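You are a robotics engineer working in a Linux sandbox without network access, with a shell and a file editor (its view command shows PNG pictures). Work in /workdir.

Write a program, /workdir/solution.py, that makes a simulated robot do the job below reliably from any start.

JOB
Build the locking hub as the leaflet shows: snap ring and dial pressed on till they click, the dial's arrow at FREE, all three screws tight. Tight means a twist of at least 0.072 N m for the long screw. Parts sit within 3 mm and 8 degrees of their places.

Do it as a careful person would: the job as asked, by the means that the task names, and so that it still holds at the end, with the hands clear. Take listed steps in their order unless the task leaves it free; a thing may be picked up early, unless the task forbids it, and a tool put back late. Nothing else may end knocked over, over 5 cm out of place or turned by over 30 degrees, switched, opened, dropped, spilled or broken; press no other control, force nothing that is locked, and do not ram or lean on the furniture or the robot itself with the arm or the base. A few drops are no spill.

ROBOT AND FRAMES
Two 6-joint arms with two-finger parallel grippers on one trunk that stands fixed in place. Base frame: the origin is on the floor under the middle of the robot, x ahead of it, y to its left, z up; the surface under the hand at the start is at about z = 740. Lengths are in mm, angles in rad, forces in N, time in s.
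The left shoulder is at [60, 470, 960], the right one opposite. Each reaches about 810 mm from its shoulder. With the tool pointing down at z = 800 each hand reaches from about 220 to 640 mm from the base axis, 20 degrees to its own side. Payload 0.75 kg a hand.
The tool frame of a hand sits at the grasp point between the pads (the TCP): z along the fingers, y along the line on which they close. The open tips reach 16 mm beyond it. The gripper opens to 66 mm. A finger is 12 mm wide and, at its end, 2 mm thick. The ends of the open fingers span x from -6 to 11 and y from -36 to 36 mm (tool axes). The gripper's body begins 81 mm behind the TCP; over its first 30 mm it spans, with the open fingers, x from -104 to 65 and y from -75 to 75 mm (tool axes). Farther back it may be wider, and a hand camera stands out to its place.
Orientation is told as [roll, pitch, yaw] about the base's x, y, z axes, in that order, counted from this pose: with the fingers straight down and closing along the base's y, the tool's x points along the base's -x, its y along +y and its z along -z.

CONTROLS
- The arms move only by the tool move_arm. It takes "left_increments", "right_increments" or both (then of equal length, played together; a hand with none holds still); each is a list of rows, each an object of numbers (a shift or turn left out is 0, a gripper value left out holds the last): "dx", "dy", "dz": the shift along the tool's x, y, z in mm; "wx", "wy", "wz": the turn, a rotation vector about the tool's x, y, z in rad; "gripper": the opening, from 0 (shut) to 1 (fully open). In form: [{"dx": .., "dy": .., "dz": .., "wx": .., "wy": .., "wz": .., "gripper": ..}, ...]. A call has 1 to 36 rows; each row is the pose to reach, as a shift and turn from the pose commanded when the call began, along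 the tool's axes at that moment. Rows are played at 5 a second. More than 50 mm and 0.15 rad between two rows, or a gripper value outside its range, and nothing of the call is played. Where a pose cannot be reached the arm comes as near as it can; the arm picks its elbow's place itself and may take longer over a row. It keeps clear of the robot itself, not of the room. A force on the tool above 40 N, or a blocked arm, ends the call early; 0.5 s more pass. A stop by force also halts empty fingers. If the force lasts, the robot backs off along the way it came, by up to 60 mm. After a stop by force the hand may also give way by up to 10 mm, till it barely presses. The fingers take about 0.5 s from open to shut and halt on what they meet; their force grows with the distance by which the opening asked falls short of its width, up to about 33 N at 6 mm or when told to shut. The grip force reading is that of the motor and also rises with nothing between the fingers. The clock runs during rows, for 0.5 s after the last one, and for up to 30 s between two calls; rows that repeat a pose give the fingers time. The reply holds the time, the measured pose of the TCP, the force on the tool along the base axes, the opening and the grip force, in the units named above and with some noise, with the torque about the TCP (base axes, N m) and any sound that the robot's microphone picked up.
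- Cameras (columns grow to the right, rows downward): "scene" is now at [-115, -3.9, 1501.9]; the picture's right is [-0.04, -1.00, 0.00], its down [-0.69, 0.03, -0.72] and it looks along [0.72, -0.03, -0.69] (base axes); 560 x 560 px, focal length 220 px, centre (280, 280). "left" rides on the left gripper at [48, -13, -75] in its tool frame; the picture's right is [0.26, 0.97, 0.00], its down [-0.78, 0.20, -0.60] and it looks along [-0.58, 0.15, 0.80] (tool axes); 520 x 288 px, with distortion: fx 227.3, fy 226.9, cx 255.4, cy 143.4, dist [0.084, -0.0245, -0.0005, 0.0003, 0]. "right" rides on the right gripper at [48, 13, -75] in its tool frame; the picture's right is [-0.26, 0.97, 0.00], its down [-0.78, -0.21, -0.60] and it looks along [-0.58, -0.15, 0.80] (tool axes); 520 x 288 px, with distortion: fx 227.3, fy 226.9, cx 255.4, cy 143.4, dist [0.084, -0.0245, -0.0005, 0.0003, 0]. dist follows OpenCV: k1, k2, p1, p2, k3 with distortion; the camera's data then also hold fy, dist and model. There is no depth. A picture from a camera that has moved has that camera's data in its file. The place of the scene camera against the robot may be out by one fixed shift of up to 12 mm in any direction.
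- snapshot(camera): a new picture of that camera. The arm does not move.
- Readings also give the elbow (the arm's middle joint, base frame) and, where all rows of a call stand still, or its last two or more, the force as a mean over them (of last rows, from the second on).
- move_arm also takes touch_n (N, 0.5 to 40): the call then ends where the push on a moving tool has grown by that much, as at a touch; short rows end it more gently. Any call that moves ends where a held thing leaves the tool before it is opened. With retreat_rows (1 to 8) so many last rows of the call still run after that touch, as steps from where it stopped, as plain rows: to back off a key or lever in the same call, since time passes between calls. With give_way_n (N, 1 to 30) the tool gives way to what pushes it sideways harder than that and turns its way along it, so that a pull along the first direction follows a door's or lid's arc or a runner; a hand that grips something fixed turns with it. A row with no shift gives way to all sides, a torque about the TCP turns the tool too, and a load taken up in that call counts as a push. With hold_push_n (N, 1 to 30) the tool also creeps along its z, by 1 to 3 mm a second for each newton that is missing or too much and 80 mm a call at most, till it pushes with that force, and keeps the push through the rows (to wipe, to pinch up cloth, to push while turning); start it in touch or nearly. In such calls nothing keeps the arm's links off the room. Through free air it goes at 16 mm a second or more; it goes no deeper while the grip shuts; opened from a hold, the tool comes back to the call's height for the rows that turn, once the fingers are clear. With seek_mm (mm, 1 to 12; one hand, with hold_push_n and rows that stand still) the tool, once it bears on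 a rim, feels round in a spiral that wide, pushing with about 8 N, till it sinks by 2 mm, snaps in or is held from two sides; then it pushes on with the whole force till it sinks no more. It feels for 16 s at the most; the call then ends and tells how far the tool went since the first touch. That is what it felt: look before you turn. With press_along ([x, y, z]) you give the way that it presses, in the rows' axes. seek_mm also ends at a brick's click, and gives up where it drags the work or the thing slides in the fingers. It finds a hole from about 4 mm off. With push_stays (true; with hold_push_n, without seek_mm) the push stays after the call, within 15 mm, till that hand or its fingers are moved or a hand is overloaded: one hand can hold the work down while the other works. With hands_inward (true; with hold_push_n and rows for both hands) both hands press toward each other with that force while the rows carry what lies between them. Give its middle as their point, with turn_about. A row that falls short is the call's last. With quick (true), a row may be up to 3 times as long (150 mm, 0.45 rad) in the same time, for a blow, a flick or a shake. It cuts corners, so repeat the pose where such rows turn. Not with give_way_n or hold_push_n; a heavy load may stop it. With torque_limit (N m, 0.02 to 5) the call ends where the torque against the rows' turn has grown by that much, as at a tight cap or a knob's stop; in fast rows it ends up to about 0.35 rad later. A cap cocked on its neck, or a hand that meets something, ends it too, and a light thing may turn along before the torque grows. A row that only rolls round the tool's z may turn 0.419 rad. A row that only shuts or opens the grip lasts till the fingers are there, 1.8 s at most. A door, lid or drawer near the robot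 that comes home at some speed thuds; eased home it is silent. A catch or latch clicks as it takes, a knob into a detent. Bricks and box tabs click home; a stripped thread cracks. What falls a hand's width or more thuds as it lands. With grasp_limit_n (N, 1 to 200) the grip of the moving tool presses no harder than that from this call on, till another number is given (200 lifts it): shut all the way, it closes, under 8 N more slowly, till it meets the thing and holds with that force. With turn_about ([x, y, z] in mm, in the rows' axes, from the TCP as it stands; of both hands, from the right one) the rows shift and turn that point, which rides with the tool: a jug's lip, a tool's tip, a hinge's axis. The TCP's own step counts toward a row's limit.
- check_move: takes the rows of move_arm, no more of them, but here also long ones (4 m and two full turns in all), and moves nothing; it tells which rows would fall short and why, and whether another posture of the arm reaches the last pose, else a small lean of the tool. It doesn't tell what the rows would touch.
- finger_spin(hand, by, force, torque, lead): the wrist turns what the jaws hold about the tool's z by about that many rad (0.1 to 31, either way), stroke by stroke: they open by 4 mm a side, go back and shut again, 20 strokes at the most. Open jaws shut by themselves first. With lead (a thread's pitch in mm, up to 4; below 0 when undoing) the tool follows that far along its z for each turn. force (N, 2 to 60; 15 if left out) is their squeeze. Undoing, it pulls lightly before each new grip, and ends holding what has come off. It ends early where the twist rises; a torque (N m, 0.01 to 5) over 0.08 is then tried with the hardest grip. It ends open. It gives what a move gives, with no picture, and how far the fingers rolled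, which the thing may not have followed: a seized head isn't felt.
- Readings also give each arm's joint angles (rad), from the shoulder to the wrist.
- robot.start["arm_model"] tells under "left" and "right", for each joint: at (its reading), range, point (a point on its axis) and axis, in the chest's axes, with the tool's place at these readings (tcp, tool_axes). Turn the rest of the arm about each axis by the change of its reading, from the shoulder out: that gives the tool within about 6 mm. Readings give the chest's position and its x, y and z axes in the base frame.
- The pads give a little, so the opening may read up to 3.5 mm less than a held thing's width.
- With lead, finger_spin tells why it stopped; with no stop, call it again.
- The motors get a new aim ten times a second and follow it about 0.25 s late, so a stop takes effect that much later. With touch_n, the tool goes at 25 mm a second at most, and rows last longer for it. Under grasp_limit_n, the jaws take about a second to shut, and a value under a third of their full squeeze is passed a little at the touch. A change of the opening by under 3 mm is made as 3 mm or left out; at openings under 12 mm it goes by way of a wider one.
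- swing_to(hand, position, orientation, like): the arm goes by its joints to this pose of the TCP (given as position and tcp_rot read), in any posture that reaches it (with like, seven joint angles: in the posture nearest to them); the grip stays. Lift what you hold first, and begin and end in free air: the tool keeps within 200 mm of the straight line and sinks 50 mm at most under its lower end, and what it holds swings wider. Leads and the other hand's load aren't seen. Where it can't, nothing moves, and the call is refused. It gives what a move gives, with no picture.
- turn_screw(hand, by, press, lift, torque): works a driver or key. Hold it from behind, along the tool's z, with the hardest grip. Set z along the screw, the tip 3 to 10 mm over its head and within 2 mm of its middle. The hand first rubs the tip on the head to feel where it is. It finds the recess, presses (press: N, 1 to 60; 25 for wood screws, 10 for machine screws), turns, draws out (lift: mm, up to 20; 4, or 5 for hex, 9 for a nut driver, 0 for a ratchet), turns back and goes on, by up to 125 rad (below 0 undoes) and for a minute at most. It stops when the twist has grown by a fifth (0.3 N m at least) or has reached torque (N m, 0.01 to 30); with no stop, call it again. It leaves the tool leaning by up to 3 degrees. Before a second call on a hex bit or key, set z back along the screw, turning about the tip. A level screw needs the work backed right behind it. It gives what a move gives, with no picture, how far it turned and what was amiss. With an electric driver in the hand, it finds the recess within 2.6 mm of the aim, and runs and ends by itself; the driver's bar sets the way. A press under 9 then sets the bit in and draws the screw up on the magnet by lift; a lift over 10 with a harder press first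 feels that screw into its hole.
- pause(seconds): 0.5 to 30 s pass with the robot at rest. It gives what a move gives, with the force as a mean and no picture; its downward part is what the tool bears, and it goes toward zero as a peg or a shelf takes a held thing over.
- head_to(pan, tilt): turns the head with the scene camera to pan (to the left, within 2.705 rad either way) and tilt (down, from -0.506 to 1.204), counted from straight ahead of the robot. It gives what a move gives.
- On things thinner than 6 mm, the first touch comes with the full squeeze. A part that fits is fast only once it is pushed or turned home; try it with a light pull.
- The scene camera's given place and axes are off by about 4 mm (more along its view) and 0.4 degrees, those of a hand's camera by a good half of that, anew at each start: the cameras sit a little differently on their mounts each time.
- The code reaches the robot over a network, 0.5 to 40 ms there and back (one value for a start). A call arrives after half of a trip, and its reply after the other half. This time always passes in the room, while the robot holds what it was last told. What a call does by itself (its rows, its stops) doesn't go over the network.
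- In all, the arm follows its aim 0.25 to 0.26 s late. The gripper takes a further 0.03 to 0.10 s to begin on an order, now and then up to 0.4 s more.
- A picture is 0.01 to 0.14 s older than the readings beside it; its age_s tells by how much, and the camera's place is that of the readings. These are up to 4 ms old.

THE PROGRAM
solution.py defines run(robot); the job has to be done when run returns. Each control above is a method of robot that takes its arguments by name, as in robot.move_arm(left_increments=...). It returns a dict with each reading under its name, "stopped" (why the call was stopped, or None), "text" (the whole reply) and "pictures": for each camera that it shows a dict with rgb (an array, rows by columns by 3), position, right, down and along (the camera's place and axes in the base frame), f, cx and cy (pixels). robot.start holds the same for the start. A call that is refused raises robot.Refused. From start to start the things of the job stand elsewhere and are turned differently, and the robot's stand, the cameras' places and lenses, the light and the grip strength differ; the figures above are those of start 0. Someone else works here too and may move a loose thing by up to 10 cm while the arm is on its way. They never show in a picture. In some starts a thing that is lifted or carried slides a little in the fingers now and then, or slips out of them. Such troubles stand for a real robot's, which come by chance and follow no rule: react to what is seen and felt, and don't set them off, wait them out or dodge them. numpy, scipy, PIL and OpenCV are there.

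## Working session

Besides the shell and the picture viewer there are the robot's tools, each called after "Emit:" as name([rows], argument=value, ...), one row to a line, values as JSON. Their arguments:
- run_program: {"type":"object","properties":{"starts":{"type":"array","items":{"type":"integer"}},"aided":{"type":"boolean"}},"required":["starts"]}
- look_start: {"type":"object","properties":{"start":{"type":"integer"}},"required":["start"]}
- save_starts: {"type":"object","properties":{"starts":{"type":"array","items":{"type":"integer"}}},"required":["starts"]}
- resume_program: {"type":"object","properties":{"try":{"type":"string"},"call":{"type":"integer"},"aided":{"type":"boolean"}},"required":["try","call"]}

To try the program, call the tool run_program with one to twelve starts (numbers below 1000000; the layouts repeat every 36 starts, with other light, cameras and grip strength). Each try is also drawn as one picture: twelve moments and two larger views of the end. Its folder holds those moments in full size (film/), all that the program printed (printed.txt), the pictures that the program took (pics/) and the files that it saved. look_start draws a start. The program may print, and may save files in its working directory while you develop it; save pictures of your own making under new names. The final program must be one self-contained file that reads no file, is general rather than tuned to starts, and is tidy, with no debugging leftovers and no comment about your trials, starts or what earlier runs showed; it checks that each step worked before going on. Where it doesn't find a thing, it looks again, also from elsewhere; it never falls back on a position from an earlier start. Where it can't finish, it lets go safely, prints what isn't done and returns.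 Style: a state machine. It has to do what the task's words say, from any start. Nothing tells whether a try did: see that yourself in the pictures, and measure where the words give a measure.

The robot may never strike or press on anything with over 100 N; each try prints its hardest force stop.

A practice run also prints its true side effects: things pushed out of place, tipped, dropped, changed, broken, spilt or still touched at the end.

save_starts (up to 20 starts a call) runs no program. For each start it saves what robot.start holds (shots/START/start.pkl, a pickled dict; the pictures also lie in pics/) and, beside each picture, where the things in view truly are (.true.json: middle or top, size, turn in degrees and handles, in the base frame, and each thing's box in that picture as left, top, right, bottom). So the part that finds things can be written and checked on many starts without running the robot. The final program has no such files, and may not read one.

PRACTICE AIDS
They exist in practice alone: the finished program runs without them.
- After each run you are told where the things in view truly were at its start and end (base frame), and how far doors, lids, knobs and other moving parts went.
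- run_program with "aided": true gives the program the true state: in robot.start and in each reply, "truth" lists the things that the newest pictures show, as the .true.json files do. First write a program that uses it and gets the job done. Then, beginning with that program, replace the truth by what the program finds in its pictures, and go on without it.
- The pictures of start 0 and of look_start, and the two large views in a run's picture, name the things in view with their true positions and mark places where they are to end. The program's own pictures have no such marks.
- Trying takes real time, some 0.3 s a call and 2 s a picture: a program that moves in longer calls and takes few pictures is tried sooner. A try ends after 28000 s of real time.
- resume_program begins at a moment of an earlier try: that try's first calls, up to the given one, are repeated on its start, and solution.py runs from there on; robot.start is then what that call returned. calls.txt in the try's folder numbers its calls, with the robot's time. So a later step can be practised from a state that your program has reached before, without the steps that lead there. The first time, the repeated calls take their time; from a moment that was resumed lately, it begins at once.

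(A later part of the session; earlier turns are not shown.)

```bash
cd /workdir && cat src/i_survey.py
```

```text
# ---------------------------------------------------------------- finding things

FAR_VIEWS = [(0.0, 0.0, 210), (-0.8, 0.3, 210), (0.8, 0.3, 210), (0.0, 0.45, 300)]
NEAR_VIEWS = [(0.0, 0.6, 150), (-0.8, 0.3, 150), (0.8, 0.3, 150)]
OVERLOOKS = [(200, 560, 0.25), (200, 490, 0.8), (200, 350, 0.25), (200, 210, 0.25), (200, 70, 0.8), (200, 70, 0.25),
             (330, 70, -0.3), (400, 140, -0.3), (470, 210, -0.3), (470, 140, 0.8), (470, 280, 0.8), (470, 350, -0.3),
             (470, 420, -0.3), (470, 490, -0.3), (330, 490, -0.3), (330, 350, -0.3)]
CELL = 3.0
TILE = 20
GRID = np.stack(np.meshgrid(np.arange(170, 900, CELL), np.arange(-760, 760, CELL), TABLE, indexing="ij"), -1)[:, :, 0]
FAR_OFF = np.array([1.5, 1.5, 1.5, 0.006, 0.006, 0.006])
RESTING = np.array([6.0, 6.0, 3.0, 0.012, 0.012, 0.15])
IN_HOLDER = np.array([6.0, 6.0, 3.0, 0.04, 0.04, 0.03])
LEANING = np.array([6.0, 6.0, 4.0, 0.1, 0.1, 0.15])
TILTS = [rot_exp(polar(tilt, a)) for tilt in (0.22, 0.48) for a in np.arange(8) * np.pi / 4]


def view_worth(picture, P):
    """How well a picture shows these points: best from near and from above, and not at all if they are hidden."""
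    ray = picture.pose[:3, 3] - P
    distance = np.linalg.norm(ray, axis=-1)
    return picture.clear(picture.project(P)) * (ray[..., 2] / distance) * np.minimum(300.0 / distance, 1.3) ** 2


def best_views(pictures, P, count=3, hiding=()):
    """The few pictures that show some points best and well; one at least."""
    views = []
    for picture in pictures:
        worth = view_worth(picture, P)
        for other in hiding if worth.any() else ():
            worth = worth * (1 - 0.7 * other.shape.hides(P, picture.pose[:3, 3]))
        views.append((-worth.mean() * (worth > 0).mean() * (worth.max() > 0.15), picture))
    return ranked(views)[:np.clip(sum(cost < -0.03 for cost, _ in views), 1, count)]


def table_colour(pictures, middle):
    """The commonest colour of the table round a point, as one camera sees it."""
    P = GRID[::4, ::4][np.linalg.norm((GRID[::4, ::4] - middle) / [200, 450, 1e3], np.inf, -1) < 1]
    worth = np.array([view_worth(picture, P) for picture in pictures])
    tones = np.array([sample(picture.tones, picture.project(P[None]))[0] for picture in pictures])
    tones = tones[worth.argmax(0), np.arange(len(P))][worth.max(0) > 0.2]
    alike = cdist(*[tones - 0.8 * (tones @ LIGHT)[:, None]] * 2) < 4.0
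    return np.median(tones[alike[alike.sum(1).argmax()]], 0)


def table_maps(pictures, middle):
    """Tells for the grid where it has the colour of the table round a point, where that of wood, and where edges show.

    From here on, the pictures' tones count from the table's.
    """
    usual = {side: table_colour([picture for picture in pictures if picture.side == side], middle) for side in ("left", "right")}
    worth = np.array([view_worth(picture, GRID) for picture in pictures])
    good, votes = worth > np.maximum(0.5 * worth.max(0), 0.08), 0.0
    for picture, counts in zip(pictures, good):
        picture.tones -= usual[picture.side]
        change = ndimage.gaussian_filter(picture.tones, (0.8, 0.8, 0))
        light = change @ LIGHT
        alike = np.linalg.norm(change - light[..., None], axis=-1) < 5.5
        alike &= abs(light - np.median(np.append(light[alike], 0))) < 30.0
        edgy = np.hypot(*picture.slopes).max(-1) * (picture.blocked == 0) > 3.0
        marks = np.float32(np.dstack([alike, change @ BLUE < -28.0, ndimage.maximum_filter(edgy, 9)]))
        votes = votes + counts * np.moveaxis(sample(marks, picture.project(GRID)), -1, 0)
    return votes > np.array([0.6, 0.6, 0.45])[:, None, None] * good.sum(0)


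def table_margin(bare):
    """How far the grid's points lie inside the table's edge."""
    patches, _ = ndimage.label(ndimage.binary_opening(bare, iterations=4))
    largest = patches == np.bincount(patches[patches > 0]).argmax()
    inside = cv2.fillConvexPoly(np.zeros(bare.shape, np.uint8), cv2.convexHull(cv2.findNonZero(np.uint8(largest))), 1)
    return CELL * ndimage.distance_transform_edt(np.pad(inside, 1))[1:-1, 1:-1]


def footprint(mask, half, turns, allowed):
    """The pose of the rectangle on the table that a mask over the grid fills best, with none of it round about."""
    ticks = np.arange(-int(norm(half) / CELL) - 5, int(norm(half) / CELL) + 6) * CELL
    P, found = np.stack(np.meshgrid(ticks, ticks, -1e3, indexing="ij"), -1)[:, :, 0], []
    for turn in turns:
        depth = gaps(P, [block(pose(R=rot_z(turn)), 0.0, half=half)])[..., 0]
        inside, outside = (depth > -25) & (depth < -2), (depth > 2) & (depth < 12)
        value = allowed * cv2.filter2D(mask.astype(np.float32), -1, inside / inside.sum() - outside / outside.sum())
        found.append((-value.max(), pose(GRID.reshape(-1, 3)[value.argmax()], rot_z(turn))))
    return ranked(found)[0]


def likely_places(shape, attitudes, pictures, floor, wanted, count):
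    """The poses over the wanted points of the grid at which a shape's outline lies best on the pictures' edges."""
    value = np.zeros((len(attitudes), 3, *wanted.shape))
    for row, column in product(range(0, wanted.shape[0], TILE), range(0, wanted.shape[1], TILE)):
        tile = np.s_[row:row + TILE, column:column + TILE]
        P = floor[tile][wanted[tile]]
        for (j, picture), (k, A) in product(enumerate(best_views(pictures, P) if len(P) else []), enumerate(attitudes)):
            value[k, j][tile][wanted[tile]] = agreement(shape, picture, shifted(A, P.mean(0)), P - P.mean(0))
    value = np.sort(ndimage.maximum_filter(value, (1, 1, 3, 3)) + 0.1 * value, 1)
    value = 0.65 * value[:, 2] + 0.35 * value[:, 1]
    best = value.max(0) * wanted
    tops = np.argwhere((best == ndimage.maximum_filter(best, 9)) & (best > 0.15))
    return ranked((-best[i, j], shifted(attitudes[value[:, i, j].argmax()], floor[i, j])) for i, j in tops)[:count]


def rod_bonus(fit, rod):
    """What adds to a rod's score: lying, it is not of wood and its edges end with it; a pin that stands is dark."""
    views = {view: view.pose @ fit.between(view, rod) for view in fit.poses if isinstance(view, Picture)}
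    axis = np.arange(3, 24, 3)[None, :, None] * UP
    tones = np.array([np.median(sample(view.tones, view.project(apply(T, axis)))[0], 0) for view, T in views.items()])
    if lying(fit.poses[rod]):
        length = rod.shape.tubes[0, 5] + 4.0
        onward = np.mean([agreement(rod.shape, view, T, np.outer([-length, length], T[:3, 2])) for view, T in views.items()], 0)
        return -0.25 * np.mean(tones @ BLUE < -15.0) - max(onward.max() - 0.12, 0)
    return (rod.shape is PIN) * (0.35 * np.mean(abs(tones @ LIGHT + 52.0) < 16.0) - 0.2)


def confirm(shape, pictures, guesses, span, sigmas, period=0.0, hiding=()):
    """The score and the pose of a shape near some guesses, by the pictures that show that place best."""
    outline, count = shape.outline(1e3 * UP + 300.0), 5 if shape is PIN else 3
    views, found = best_views(pictures, apply(guesses[0], outline[::5, :3]), count, hiding), []
    for start in spots(shape, views[:1], guesses, span, sigmas, period, 3 + len(guesses) // 4, hiding)[:4] + guesses[:1]:
        thing = Thing(shape, start)
        doubts = {thing: doubt(sigmas, thing, pose(start[:3, 3])), **{view: doubt(FAR_OFF, view, start) for view in views}}
        fit = Fit([thing], views, doubts, (4, 2), hiding=hiding)
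        found.append((fit.score(least=0.4 * count * len(outline)) + rod_bonus(fit, thing), fit.poses[thing]))
    return best_of(found)


class Survey(Bench):
    """Finds the base, the parts and what they stand on, in pictures from the hands' cameras."""

    def __init__(self, robot):
        super().__init__(robot)
        self.area, self.stores = None, {}

    def overlook(self, arm, x, y, heading=0.25):
        """A picture from high over a place on the arm's side of the table; after a setback, from a little elsewhere."""
        T = pose([x + abs(120 * self.whim()), -arm.sign * (y + abs(200 * self.whim())), 965], tool_axes(heading * arm.sign, 0))
        self.use(arm)
        self.travel(arm, arm.leant(T, arm.mount[:3, 3]), OPENING)
        return arm.look(arm.partner)

    def find_base(self):
        """Looks for the base from over the table, from one place after another; tells which arm saw it."""
        for (x, y), arm in product(((220, 130), (360, 130), (300, 320)), self.arms):
            picture = self.overlook(arm, x, y)
            guesses = [pose([x + 210, -arm.sign * (y - 110), FLANGE], rot_z(turn)) for turn in (0, 0.09, -0.09)]
            score, found = spot(BASE, [picture], guesses, 160, [15, 15, 15, 0.07, 0.07, 0.1], tries=10)
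            say('base pic', picture.index, 'score %.2f' % score, untwist(found) * DEG)
            if score > SEEN:
                self.base.pose, self.sightings = pose([*found[:2, 3], FLANGE], rot_z(yaw_of(found))), []
                return arm
        raise Trouble("the base is not found")

    def gauge(self, arm, wishes, base_doubt=1e-3):
        """Measures an arm's errors by looking at the base from several sides; gives the pictures."""
        self.use(arm)
        pictures = []
        for wish in wishes:
            known = any(hand is arm for hand, *_ in self.sightings)
            views = [(abs(np.array([turn, lean, distance]) - wish) @ [1, 2, 0.012] + self.whim(), T)
                     for distance in range(150, 331, 30)
                     for turn, lean, T in viewpoints(arm, self.base.pose[:3, 3], distance, self.blocks())]
            self.travel(arm, ranked(views), OPENING)
            span, sigmas = (16, [6, 6, 6, 0.04, 0.04, 0.04]) if known else (60, [20, 20, 15, 0.08, 0.08, 0.1])
            pictures.append(arm.look(arm.partner))
            self.locate(arm, pictures[-1], arm.q, span, sigmas)
            self.calibrate(base_doubt)
        if sum(hand is arm for hand, *_ in self.sightings) < 3:
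            raise Trouble("the base is not seen well")
        return pictures

    def survey(self):
        """Looks over the whole table, and finds what stands on it."""
        for arm in self.arms:
            arm.set_trim(np.eye(4))
        pictures = []
        for arm in self.arms:
            pictures += [self.overlook(arm, *place) for place in OVERLOOKS] + self.gauge(arm, FAR_VIEWS[1:3])
        bare, wood, edgy = table_maps(pictures, self.base.pose[:3, 3])
        if not self.find_fixtures(pictures, bare, wood) and not self.floors:
            raise Trouble("the board and the screws' holder are not found")
        self.find_parts(pictures, edgy)

    def find_fixtures(self, pictures, bare, wood):
        """Finds the table's edge, the board, the screws' holder and the leaflet; tells whether it did."""
        margin, turns, sigmas = table_margin(bare), np.arange(-1.55, 1.6, 0.05), [10, 10, 2, 0.005, 0.005, 0.05]
        guess = footprint(wood & (margin > 0), (75, 100), turns, margin > 50)
        first, board = best_of(confirm(BOARD, pictures, [guess @ pose(R=rot_z(turn))], 16, sigmas) for turn in (0, np.pi))
        beside = gaps(GRID, [block(board, FLANGE, half=(75, 100))])[..., 0] > 10
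        guess = footprint(wood & beside & (margin > 0), (30, 70), turns, margin > 50)
        second, holder = confirm(HOLDER, pictures, [guess @ pose(R=rot_z(turn)) for turn in (0, 0.08, -0.08)], 25, sigmas)
        behind = (margin > 0) & (GRID[..., 0] > self.base.pose[0, 3] + 150)
        leaflet = footprint(~bare, (96, 210), np.arange(-0.5, 0.51, 0.04), behind)
        say('fixtures %.2f %.2f' % (first, second), *[np.r_[T[:3, 3], np.degrees(yaw_of(T))] for T in (board, holder, leaflet)])
        self.found = board, holder, leaflet
        if min(first, second) < SEEN:
            return False
        board, holder = (pose([*T[:2, 3], TABLE], rot_z(yaw_of(T))) for T in (board, holder))
        self.stores = {WASHER: [board @ pose([-35, 10, 24])], SNAP_RING: [board @ pose([-40, -60, 24])],
                       PIN: [board @ pose([x, 69.6, 12]) for x in (-35.4, 35.4)],
                       SCREW: [holder @ pose([0, y, 12]) for y in (-40, 0, 40)]}
        self.floors = [block(board, TABLE + 12, half=(75, 100)), block(board @ pose([0, 70, 0]), TABLE + 18, half=(50, 14)),
                       block(self.stores[WASHER][0], TABLE + 24, 11), block(self.stores[SNAP_RING][0], TABLE + 24, 8),
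                       block(holder, TABLE + 12, half=(30, 70))]
        self.holders[SCREW] = block(holder, TABLE + 52, half=(15, 60))
        self.tall = [block(leaflet, TABLE + 53 * (k + 1), half=(105 - 17 * k, 230)) for k in range(5)]
        self.area, sparse = (margin > 10) & (GRID[..., 0] < 780), np.s_[::5, ::5]
        self.tabletop, self.margin = GRID[sparse][self.area[sparse]], margin[sparse][self.area[sparse]]
        return True

    def others(self, part):
        """What a part cannot stand in the midst of."""
        known = [other for other in (*self.parts, self.driver) if other.pose is not None and other is not part]
        holders = [holder for shape, holder in self.holders.items() if shape is not part.shape]
        return [block(self.base.pose, FLANGE + 33, 14), *self.tall, *holders, *map(self.outline, known)]

    def possible(self, part, T):
        hull = part.hull(T)
        if lying(T) and gaps(hull.mean(0), self.grounds()[1:]).min() < 1.5:
            return False
        on_hub = part.dropped and hull[:, 2].min() > FLANGE - 3
        return on_hub or gaps(np.r_[hull.mean(0)[:2], TABLE], self.others(part)).min() > 0.4 * part.radius

    def in_store(self, part, T):
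        return any(norm((T - store)[:3, 3]) < 9 and not lying(T) for store in self.stores.get(part.shape, []))

    def credit(self, part, T):
        """What adds to the score of a part's pose: that its store is there, less the times that it was doubted there."""
        return 0.15 * self.in_store(part, T) - 0.12 * sum(norm((part.hull(T).mean(0) - place)[:2]) < 10 for place in part.doubted)

    def weigh_up(self, part, pictures, guesses, floor):
        """The scores and the poses of a part near some guesses. Beside a step, it may lean on that."""
        hiding = [Clutter(self.blocks(part))]
        found = [confirm(part.shape, pictures, [T], 9, LEANING if part.leans(T) else RESTING, part.period, hiding) for T in guesses]
        found = [(score + self.credit(part, T), T) for score, T in found if self.possible(part, T)]
        for k, T in enumerate(ranked((-score, T) for score, T in found if score > 0.18)[:4]):
            place = part.hull(T).mean(0)
            heights = floor[np.hypot(*(floor - place)[..., :2].T).T < part.radius + 22][:, 2]
            if np.ptp(heights) > 0 and not part.rod and (k == 0 or best_of(found)[0] < SURE):
                guesses = [part.laid(R, [*place[:2], heights.min()]) for R in TILTS]
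                score, S = confirm(part.shape, pictures, guesses, 15, LEANING, part.period, hiding)
                found += [(score - 0.04, S)] * bool(part.leans(S) and self.possible(part, S))
        return found

    def seek_on_hub(self, part, pictures):
        """The scores and the poses of a part that may have fallen on the hub."""
        axes = part.attitudes()[-1] if part.rod else [np.eye(3), *TILTS]
        places = [self.base.pose[:3, 3] + UP * height for height in np.arange(part.entry, max(part.entry - 30, -3), -7.0)]
        return [confirm(part.shape, pictures, [part.laid(R, place) for R in axes], 48, LEANING, part.period) for place in places]

    def follow_lead(self, part):
        """Takes a part to be at the next place at which it may have been seen."""
        part.leads = [T for T in part.leads if self.possible(part, T)]
        part.pose = part.leads.pop(0) if part.leads else None
        if part is self.driver and part.pose is not None:
            self.holders[DRIVER] = block(part.pose, TABLE + 40, 36)

    def doubt_place(self, part, gone=False):
        """Lets the other places at which a part may have been seen have their turn, and this one last or not at all."""
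        part.doubted += [part.hull(part.pose).mean(0)] * part.rod
        if part.leads or gone:
            part.leads += [part.pose] * (not gone)
            self.follow_lead(part)

    def find_parts(self, pictures, edgy):
        """Finds each loose part: where it was, or else, the large ones first, in its store or anywhere on the table."""
        grounds, to_edge = self.grounds(), CELL * ndimage.distance_transform_edt(~edgy)
        floor = GRID + UP * np.where(gaps(GRID - UP, grounds) < 0, grounds[:, 6] - TABLE, 0).max(-1, keepdims=True)
        for part in self.loose():
            score, T = best_of(self.weigh_up(part, pictures, [] if part.pose is None else [part.pose], floor))
            if part.pose is not None: say(' expected', part.name, '%.2f' % score); part.score = score
            part.pose = T if score > SEEN else None
        for part in sorted((part for part in self.loose() if part.pose is None), key=lambda part: -part.radius):
            wanted = self.area & (to_edge < part.radius) & (gaps(GRID, self.others(part)).min(-1) > 0.5 * part.radius)
            found = self.weigh_up(part, pictures, self.stores.get(part.shape, []), floor)
            for axes in part.attitudes():
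                if best_of(found)[0] < SURE:
                    attitudes = [part.laid(R, np.zeros(3)) for R in axes]
                    places = likely_places(part.shape, attitudes, pictures, floor, wanted, 6 + len(axes))
                    found += self.weigh_up(part, pictures, places, floor)
            if part.dropped and best_of(found)[0] < SURE:
                found += self.seek_on_hub(part, pictures)
            part.leads, least = [], max(UNSEEN, best_of(found)[0] - 0.25)
            for T in ranked((-score, T) for score, T in found if score > least):
                if len(part.leads) < 5 and all(norm((T - lead)[:2, 3]) > 12 for lead in part.leads):
                    part.leads.append(T)
            if best_of(found)[0] > SEEN:
                self.follow_lead(part)
            part.score = best_of(found)[0]; say(' sought', part.name, '%.2f' % part.score, len(part.leads), None if part.pose is None else (np.round(part.pose[:3, 3]), round(np.degrees(tilt_of(part.pose)))), '' if part.pose is None else truth_of(self, part, part.pose))
        for part in self.loose():
            if part.pose is None:
                self.follow_lead(part)
```

```bash
cd /workdir && cat tmp/off.py && cat tmp/t8b.py && cat tmp/x32.py && cat src/e_shapes.py
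```

```text
# offline access to a checkpoint: w=load_ck(run,tag)
import os,sys
exec(open('/workdir/tmp/env.py').read())
os.makedirs('/tmp/off',exist_ok=True); os.chdir('/tmp/off')
exec(open('/workdir/tmp/dev.py').read())
def say(*a): print(*a)
def note(*a): pass
def note_pose(*a): pass
class _Fake: start={}; Refused=Exception
def load_ck(run,tag): return restore(_Fake(),rundir(run)+'/ck_%s.pkl'%tag)
def newpic(e):
    p=Picture(e['pic'],e['place'].copy()); p.blocked=np.unpackbits(e['blocked'])[:p.blocked.size].reshape(p.blocked.shape); p.index=-1; return p
# offline survey on the pictures of a full run: t8.py run_start,run_start
exec(open('/workdir/tmp/sv.py').read())
def say(*a): pass
for r in sys.argv[1].split(','):
    old=load_ck(r,'c0'); P=[]
    for k,e in enumerate(stream(rundir(r)+'/pics.pkl')):
        P.append(e)
        if k>60: break
    idx=[k for k,e in enumerate(P) if e['tool'][2,3]>935 and k>8][:34]
    idx+=[idx[0]+int(k) for k in sys.argv[2].split(",") if k]; pics=[]
    for k in idx:
        e=P[k]; arm=old.arms[e['side']=='right']; arm.set_trim(np.eye(4)); p=newpic(e); p.pose=arm.true_pose(e['q'])@arm.mount; p.index=k; p.side=e['side']; pics.append(p)
    w=Job.__new__(Job); w.arms=old.arms; w.base=old.base; w.sightings=old.sightings
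    w.parts, w.driver, w.fitted = list_parts(), make_driver(), []
    w.floors, w.holders, w.tall = [], {}, [HEAD_ROOM]; w.setbacks, w.chance = 0, np.random.default_rng(0); w.stores={}
    bare,wood,edgy=table_maps(pics,w.base.pose[:3,3]); ok=w.find_fixtures(pics,bare,wood)
    truth=AT[int(r.split('start')[1])%36][1]
    OFF=np.r_[w.found[0][:2,3]-tpose([t for t in truth if t['name']=='gear board'][0])[:2,3],0]
    t1=time.time(); print(r,len(pics),ok); w.find_parts(pics,edgy)
    for p in (*w.parts,w.driver):
        ts=[t for t in truth if t['name']==p.name]
        def err(T):
            c=p.hull(T).mean(0)-OFF; t=min(ts,key=lambda t:norm(c-t['centre'])); return c-t['centre'],t
        s=''
        if p.pose is not None:
            e,t=err(p.pose); s='err %s tilt %d/%d'%(np.round(e),np.degrees(tilt_of(p.pose)),t['tilt'])
            s+=' leads %s'%[round(norm(err(T)[0])) for T in p.leads]
        bad=p.pose is None or norm(e)>11
        if bad or p.shape is PIN or p.score<0.6: print('  ','BAD' if bad else '',p.name,'%.2f'%p.score,s)
    print('  t %.1f'%(time.time()-t1),flush=True)

def run(robot):
    w = Job(Rec(robot)); n = int(os.getcwd().split('start')[-1].split('/')[0]) % 36
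    drive(w, w.prepare, lambda w, s: s == w.choose, 3)
    if n == 2:
        return drive(w, w.choose, lambda w, s: len(w.fitted) == 2, 8, 2000)
    part = w.parts[9 if n in (4, 9) else 10]
    w.parts.remove(part); w.parts.insert(0, part)
    if n == 9:
        w.route0 = w.route; first = []
        def route(p):
            m = w.route0(p)
            return NO_MOVE if m.dragged and not first and not first.append(1) else m
        w.route = route
    drive(w, w.choose, lambda w, s: s == w.insert, 8, 2000)
    if part.shape is COVER: return
    arm = w.move.arm
    spot = w.free_spots(part, False)[n % 3]
    T = shifted(arm.tool, spot[:3, 3] + UP * 45 - (arm.tool @ arm.held.pose)[:3, 3])
    w.travel(arm, arm.leant(T, PINCH)); arm.line(arm.tool @ pose(R=rot_y(0.2))); arm.grip(30); w.setbacks = 1
    say('DROPPED at', spot[:3, 3])
    drive(w, w.recover, lambda w, s: s == w.feed, 8, 2000)
    arm.look(); say(truth_of(w, part, w.goal(part, 50)))


# ---------------------------------------------------------------- the parts of the hub
#
# A part's frame lies in the middle of its underside, with its axes as the base's once it is fitted.
# The base's frame lies in the middle of the flange's top.

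FLANGE = 770.0
BOLT_CIRCLE = 37.5
FULL_RUN = 14 * np.pi
SCREW_PLACES = [polar(BOLT_CIRCLE, np.radians(a)) for a in (0, 130, -130)]
PIN_PLACES = [polar(BOLT_CIRCLE, np.radians(a)) for a in (45, -45)]
ARROW = [(1.55, -12.2), (1.55, 7.7), (4.5, 7.7), (0, 20.1), (-4.5, 7.7), (-1.55, 7.7), (-1.55, -12.2), (1.55, -12.2)]


def holes(radius, z, places):
    return [circle(radius, z, LIGHT, place, hole=True) for place in places]


def tabs(inner, outer, half, z, tone, hole=False):
    """The outline of two lugs or keyways, to the left and to the right."""
    corners = np.array([(half, inner), (half, outer), (-half, outer), (-half, inner)])
    return [rim(side * corners, z, tone, 1.0, hole) for side in (1, -1)]


def between_tabs(edges):
    return edges[abs(edges[:, 0]) > 5.5]


def ring(outer, inner, height, tone, bevel):
    return Shape(walls=[Wall(polygon(outer), 0, height, tone, bevel),
                        Wall(polygon(inner), 0, height, tone + 0.5 * LIGHT, bevel, brow=LIGHT, hole=True)],
                 tubes=[tube(outer - 1, 0.5, height - 0.5, inner + 0.8)])


BASE = Shape([*holes(2.45, 0, SCREW_PLACES), *holes(4.05, 0, PIN_PLACES), circle(6.75, 33.1, ANY),
              *[circle(5.1, -18.2, LIGHT, corner) for corner in rectangle(46.35, 58.4)[:4]]],
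             [Wall(rectangle(58.6, 70.75), -29, -22, DARK, 0.4, step=4.0),
              Wall(polygon(48.05), -22, 0, ANY, 0.0, foot=False, brow=ANY)],
             [tube(47.0, -22, -0.5), tube(9.5, 0, 24), tube(7.5, 0, 32)])
PIN = Shape(walls=[Wall(polygon(3.95, n=28), 0, 26, DARK, 0.7)], tubes=[tube(3.3, 0.8, 25.2)])
WASHER = ring(19.0, 11.5, 4, YELLOW, 0.35)
GEAR = Shape([rim([polar(11.65, k * np.pi / 3 + np.pi / 6)[:2] for k in range(7)], 20, LIGHT, 1.5, hole=True)],
             [Wall(polygon(18.65), 0, 20, DARK, 0.5)], [tube(17.5, 0.6, 19.4, 12.5)])
SNAP_RING = ring(14.0, 8.45, 6, YELLOW, 0.3)
SPRING = Shape(walls=[Wall(polygon(24.35), 0.5, 26, BLUE, 0.0), Wall(polygon(20.4), 0.5, 26, BLUE, 0.0, hole=True)],
               tubes=[tube(23.5, 1, 25, 21.5)])
BODY = Shape([circle(44.9, 34, LIGHT), between_tabs(circle(30.1, 34, LIGHT, hole=True)), *holes(2.95, 34, SCREW_PLACES),
              *holes(3.95, 34, PIN_PLACES), *tabs(31.5, 35.05, 3.95, 34, LIGHT, hole=True)],
             [Wall(polygon(45.05), 0, 34, ANY, 0.5, top=False)], [tube(44.2, 0.6, 33.5, 30.8)])
CLUTCH = Shape(walls=[Wall(polygon(29.5), 0.8, 14, YELLOW, 0.0),
                      *[Wall(rectangle(3.6, 2.9, (0, y)), 0.8, 14, YELLOW, 0.0, step=1.5) for y in (-30.9, 30.9)]],
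               tubes=[tube(28.9, 1.2, 13.6, 18), *[tube(2.8, 1.2, 13.6, centre=(0, y)) for y in (-30.5, 30.5)]])
CAM = Shape([circle(7.0, 25.6, ANY)],
            [Wall(polygon(27.0), 5.6, 14.3, LIGHT), Wall(polygon(6.9), 14.3, 25.6, ANY, foot=False, top=False)],
            [tube(26.3, 6.1, 13.8), tube(6.3, 13, 25.1)])
COVER = Shape([circle(7.5, 20, ANY, hole=True), *holes(2.95, 20, SCREW_PLACES), circle(3.0, 20, GREEN, (0, 30.7)),
               circle(3.0, 20, RED, (0, -30.7))],
              [Wall(polygon(45.0), 0.6, 20, DARK, 0.05, brow=ANY)], [tube(44.2, 1.0, 19.5, 8.0)])
SCREW = Shape([circle(2.75, 64, LIGHT, hole=True)],
              [Wall(polygon(4.55, n=30), 60.5, 64, ANY, 0.65, step=1.0), Wall(polygon(2.5), 0, 60, ANY, top=False, step=3.0)],
              [tube(3.85, 60.7, 63.3)])
DIAL = Shape([rim(ARROW, 25, LIGHT, 1.3)],
             [Wall(polygon(26.5), 1.0, 8, RED), Wall(rectangle(6.15, 21.75), 8, 25, RED, 0.4, foot=False)],
             [tube(25.7, 1.5, 7.5), *[tube(5.7, 7, 24.3, centre=(0, y)) for y in np.linspace(-15.5, 15.5, 9)]])

DRIVER = Shape(walls=[Wall(polygon(2.95), 4, 43.5, ANY, foot=False, top=False),
                      Wall(rounded_square(13.1, 3.0), 43.5, 47.5, YELLOW, 0.8, top=False),
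                      Wall(rounded_square(12.1, 3.0), 55.1, 57.6, 0.5 * DARK - YELLOW, 0.0, top=False),
                      Wall(rounded_square(16.3), 66.3, 88, DARK, foot=False, top=False),
                      Wall(rounded_square(16.3), 88, 90.1, YELLOW, 0.0, top=False),
                      Wall(rounded_square(15.6), 90.9, 93, YELLOW, 0.0, foot=False)],
               tubes=[tube(11.2, 44, 66), tube(15.1, 66, 90.5), tube(2.3, 4, 43)])
BOARD = Shape(holes(4.2, 18, [(-35.4, 69.6), (35.4, 69.6)]), [Wall(rectangle(75.5, 100.8), 0, 12, YELLOW, step=12.0)])
HOLDER = Shape(walls=[Wall(rectangle(30, 69.3), 0, 12, YELLOW, step=4.0),
                      Wall(rectangle(14, 59), 12, 51, YELLOW, foot=False, brow=LIGHT, step=4.0)],
               tubes=[tube(13, 12, 50, centre=(0, y)) for y in np.linspace(-46, 46, 9)])


class Part(Thing):
    """A loose part, how it is gripped, and where it goes. Its pose is where it was last seen.

    period: the turn after which it looks the same (0 if round). span: its width between the fingers.
    aside: how far from its axis the fingers close. low: how far above its underside the fingertips end.
    avoid: how far the fingers must keep round from its lugs or keyways. steep: the most lean that it is lifted with.
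    mate: the shape that it is aimed by. nose: how far above its underside it meets that.
    play, sway: how far off its mate's axis, and how far tilted, it may be when it is lowered.
    give: how far it may be tipped to ease the arm's reach.
    entry, free, seat: how high over the flange it meets its mate, is let go, and is at home.
    push: the most force that it is lowered with. force: the most that it is pressed home with, if it has to be.
    cross: how the recess of a screw, or the driver's bit, was seen to be turned. fitting: the move that fitted it.
    """

    def __init__(self, name, shape, radius, height, span, low, entry, free, seat, period=0.0, aside=0.0, avoid=0.0,
                 steep=1.0, place=(0, 0), mate=BASE, nose=0.0, play=1.7, sway=0.12, squeeze=200.0, spare=7.0, push=3.0,
                 force=0.0, give=0.0):
        super().__init__(shape, None)
        self.name, self.radius, self.height, self.period, self.mate = name, radius, height, period, mate
        self.span, self.low, self.aside, self.avoid, self.steep, self.squeeze = span, low, aside, avoid, steep, squeeze
        self.entry, self.free, self.seat, self.play, self.push, self.force = entry, free, seat, play, push, force
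        self.opening, self.lowest, self.nose, self.sway = min(span + 2 * spare, OPENING), low, pose(UP * nose), sway
        self.home, self.rod, self.give = pose([place[0], place[1], seat]), height > 3 * radius, give
        self.presses, self.coaxed, self.dropped, self.leads, self.doubted = 0, 0, False, [], []
        self.cross, self.fitting = None, None

    def hull(self, T):
        return apply(T, [polar(self.radius, a, z) for a in np.arange(12) * np.pi / 6 for z in (0, self.height)])

    def leans(self, T):
        return not self.rod and tilt_of(T) > 0.1

    def attitudes(self):
        """The axes that it may have at rest: standing, and, if it is a thin rod, lying."""
        turns = np.arange(12 if self.shape is PIN else 24) * np.pi / 12
        return [[np.eye(3)], [rot_z(turn) @ rot_y(np.pi / 2) for turn in turns]][:1 + (self.radius < 10)]

    def laid(self, R, place):
        """Its pose when it rests with these axes, with its middle over a place."""
        hull = self.hull(pose(R=R))
        return pose(place - np.r_[hull.mean(0)[:2], hull[:, 2].min()], R)


class Screw(Part):
    """owed: the turning that the fingers still have to give it. missed: how often they found no hold on it.

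    tries: how often the driver has been set on it.
    """

    def __init__(self, place):
        super().__init__("long screw", SCREW, 4.6, 64, 9.2, 57.5, 54, 4, -6, place=place, mate=COVER, push=6.0)
        self.owed, self.missed, self.tries, self.tight = FULL_RUN, 0, 0, False

    def prospect(self, places):
        """Of the poses through which a driver can sweep clockwise, the best to begin with, after its odds.

        Every other try follows one that may have turned the screw, so that the recess's turn is not known.
        """
        doubts = np.linspace(0, 1.35, 7) if self.tries % 2 else np.linspace(-0.28, 0.12, 7)
        idle = (yaw_of(places)[:, None] - self.cross + doubts) % (np.pi / 2)
        left = SWING_STEP * np.arange(len(places), 0, -1)[:, None] - idle
        odds = np.clip(left / 0.85, 0, 1).mean(1) * (1 - 4 * tilt_of(places)) - 0.1 * idle.mean(1) + 0.02 * left.mean(1)
        return best_of(zip(odds, places))


def list_parts():
    """The parts in the leaflet's order."""
    return [*[Part("dowel pin", PIN, 4, 26, 8, 15, 0, -8, -11, place=place, play=1.8, push=13.0, force=33.0)
              for place in PIN_PLACES],
            Part("bronze thrust washer", WASHER, 19, 4, 38, -2.5, 24, 5, 0, sway=0.3),
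            Part("drive gear", GEAR, 19, 20, 38, 8, 33, 6, 4, period=np.pi / 3, push=6.0),
            Part("snap ring", SNAP_RING, 14, 6, 28, -0.5, 33, 27.5, 25, sway=0.3, force=36.0),
            Part("return spring", SPRING, 24.5, 26, 49, 15, 26, 2, 0, play=4.0, squeeze=12.0),
            Part("hub body", BODY, 45, 34, 15, 22, 15, 5, 0, period=2 * np.pi, aside=37.2, avoid=0.45),
            Part("clutch ring", CLUTCH, 33.5, 14, 59, 7.5, 34, 28.5, 26, period=np.pi, avoid=0.45),
            Part("nylon cam", CAM, 27, 26, 14, 16, 40, 36, 35),
            Part("hub cover", COVER, 45, 20, 40.5, 13, 49, 49, 34, period=2 * np.pi, aside=25.0, steep=0.36, spare=3.0,
                 mate=CAM, nose=17.0, play=0.9, sway=0.25),
            *map(Screw, SCREW_PLACES),
            Part("hub dial", DIAL, 26.5, 25, 53, 2.5, 63, 57, 54, period=2 * np.pi, mate=COVER, play=3.0, spare=6.0, force=36.0)]


def make_driver():
    return Part("stubby screwdriver", DRIVER, 18, 95, 34, 72, 60, 59.5, 56, period=np.pi / 2, give=0.07)
```

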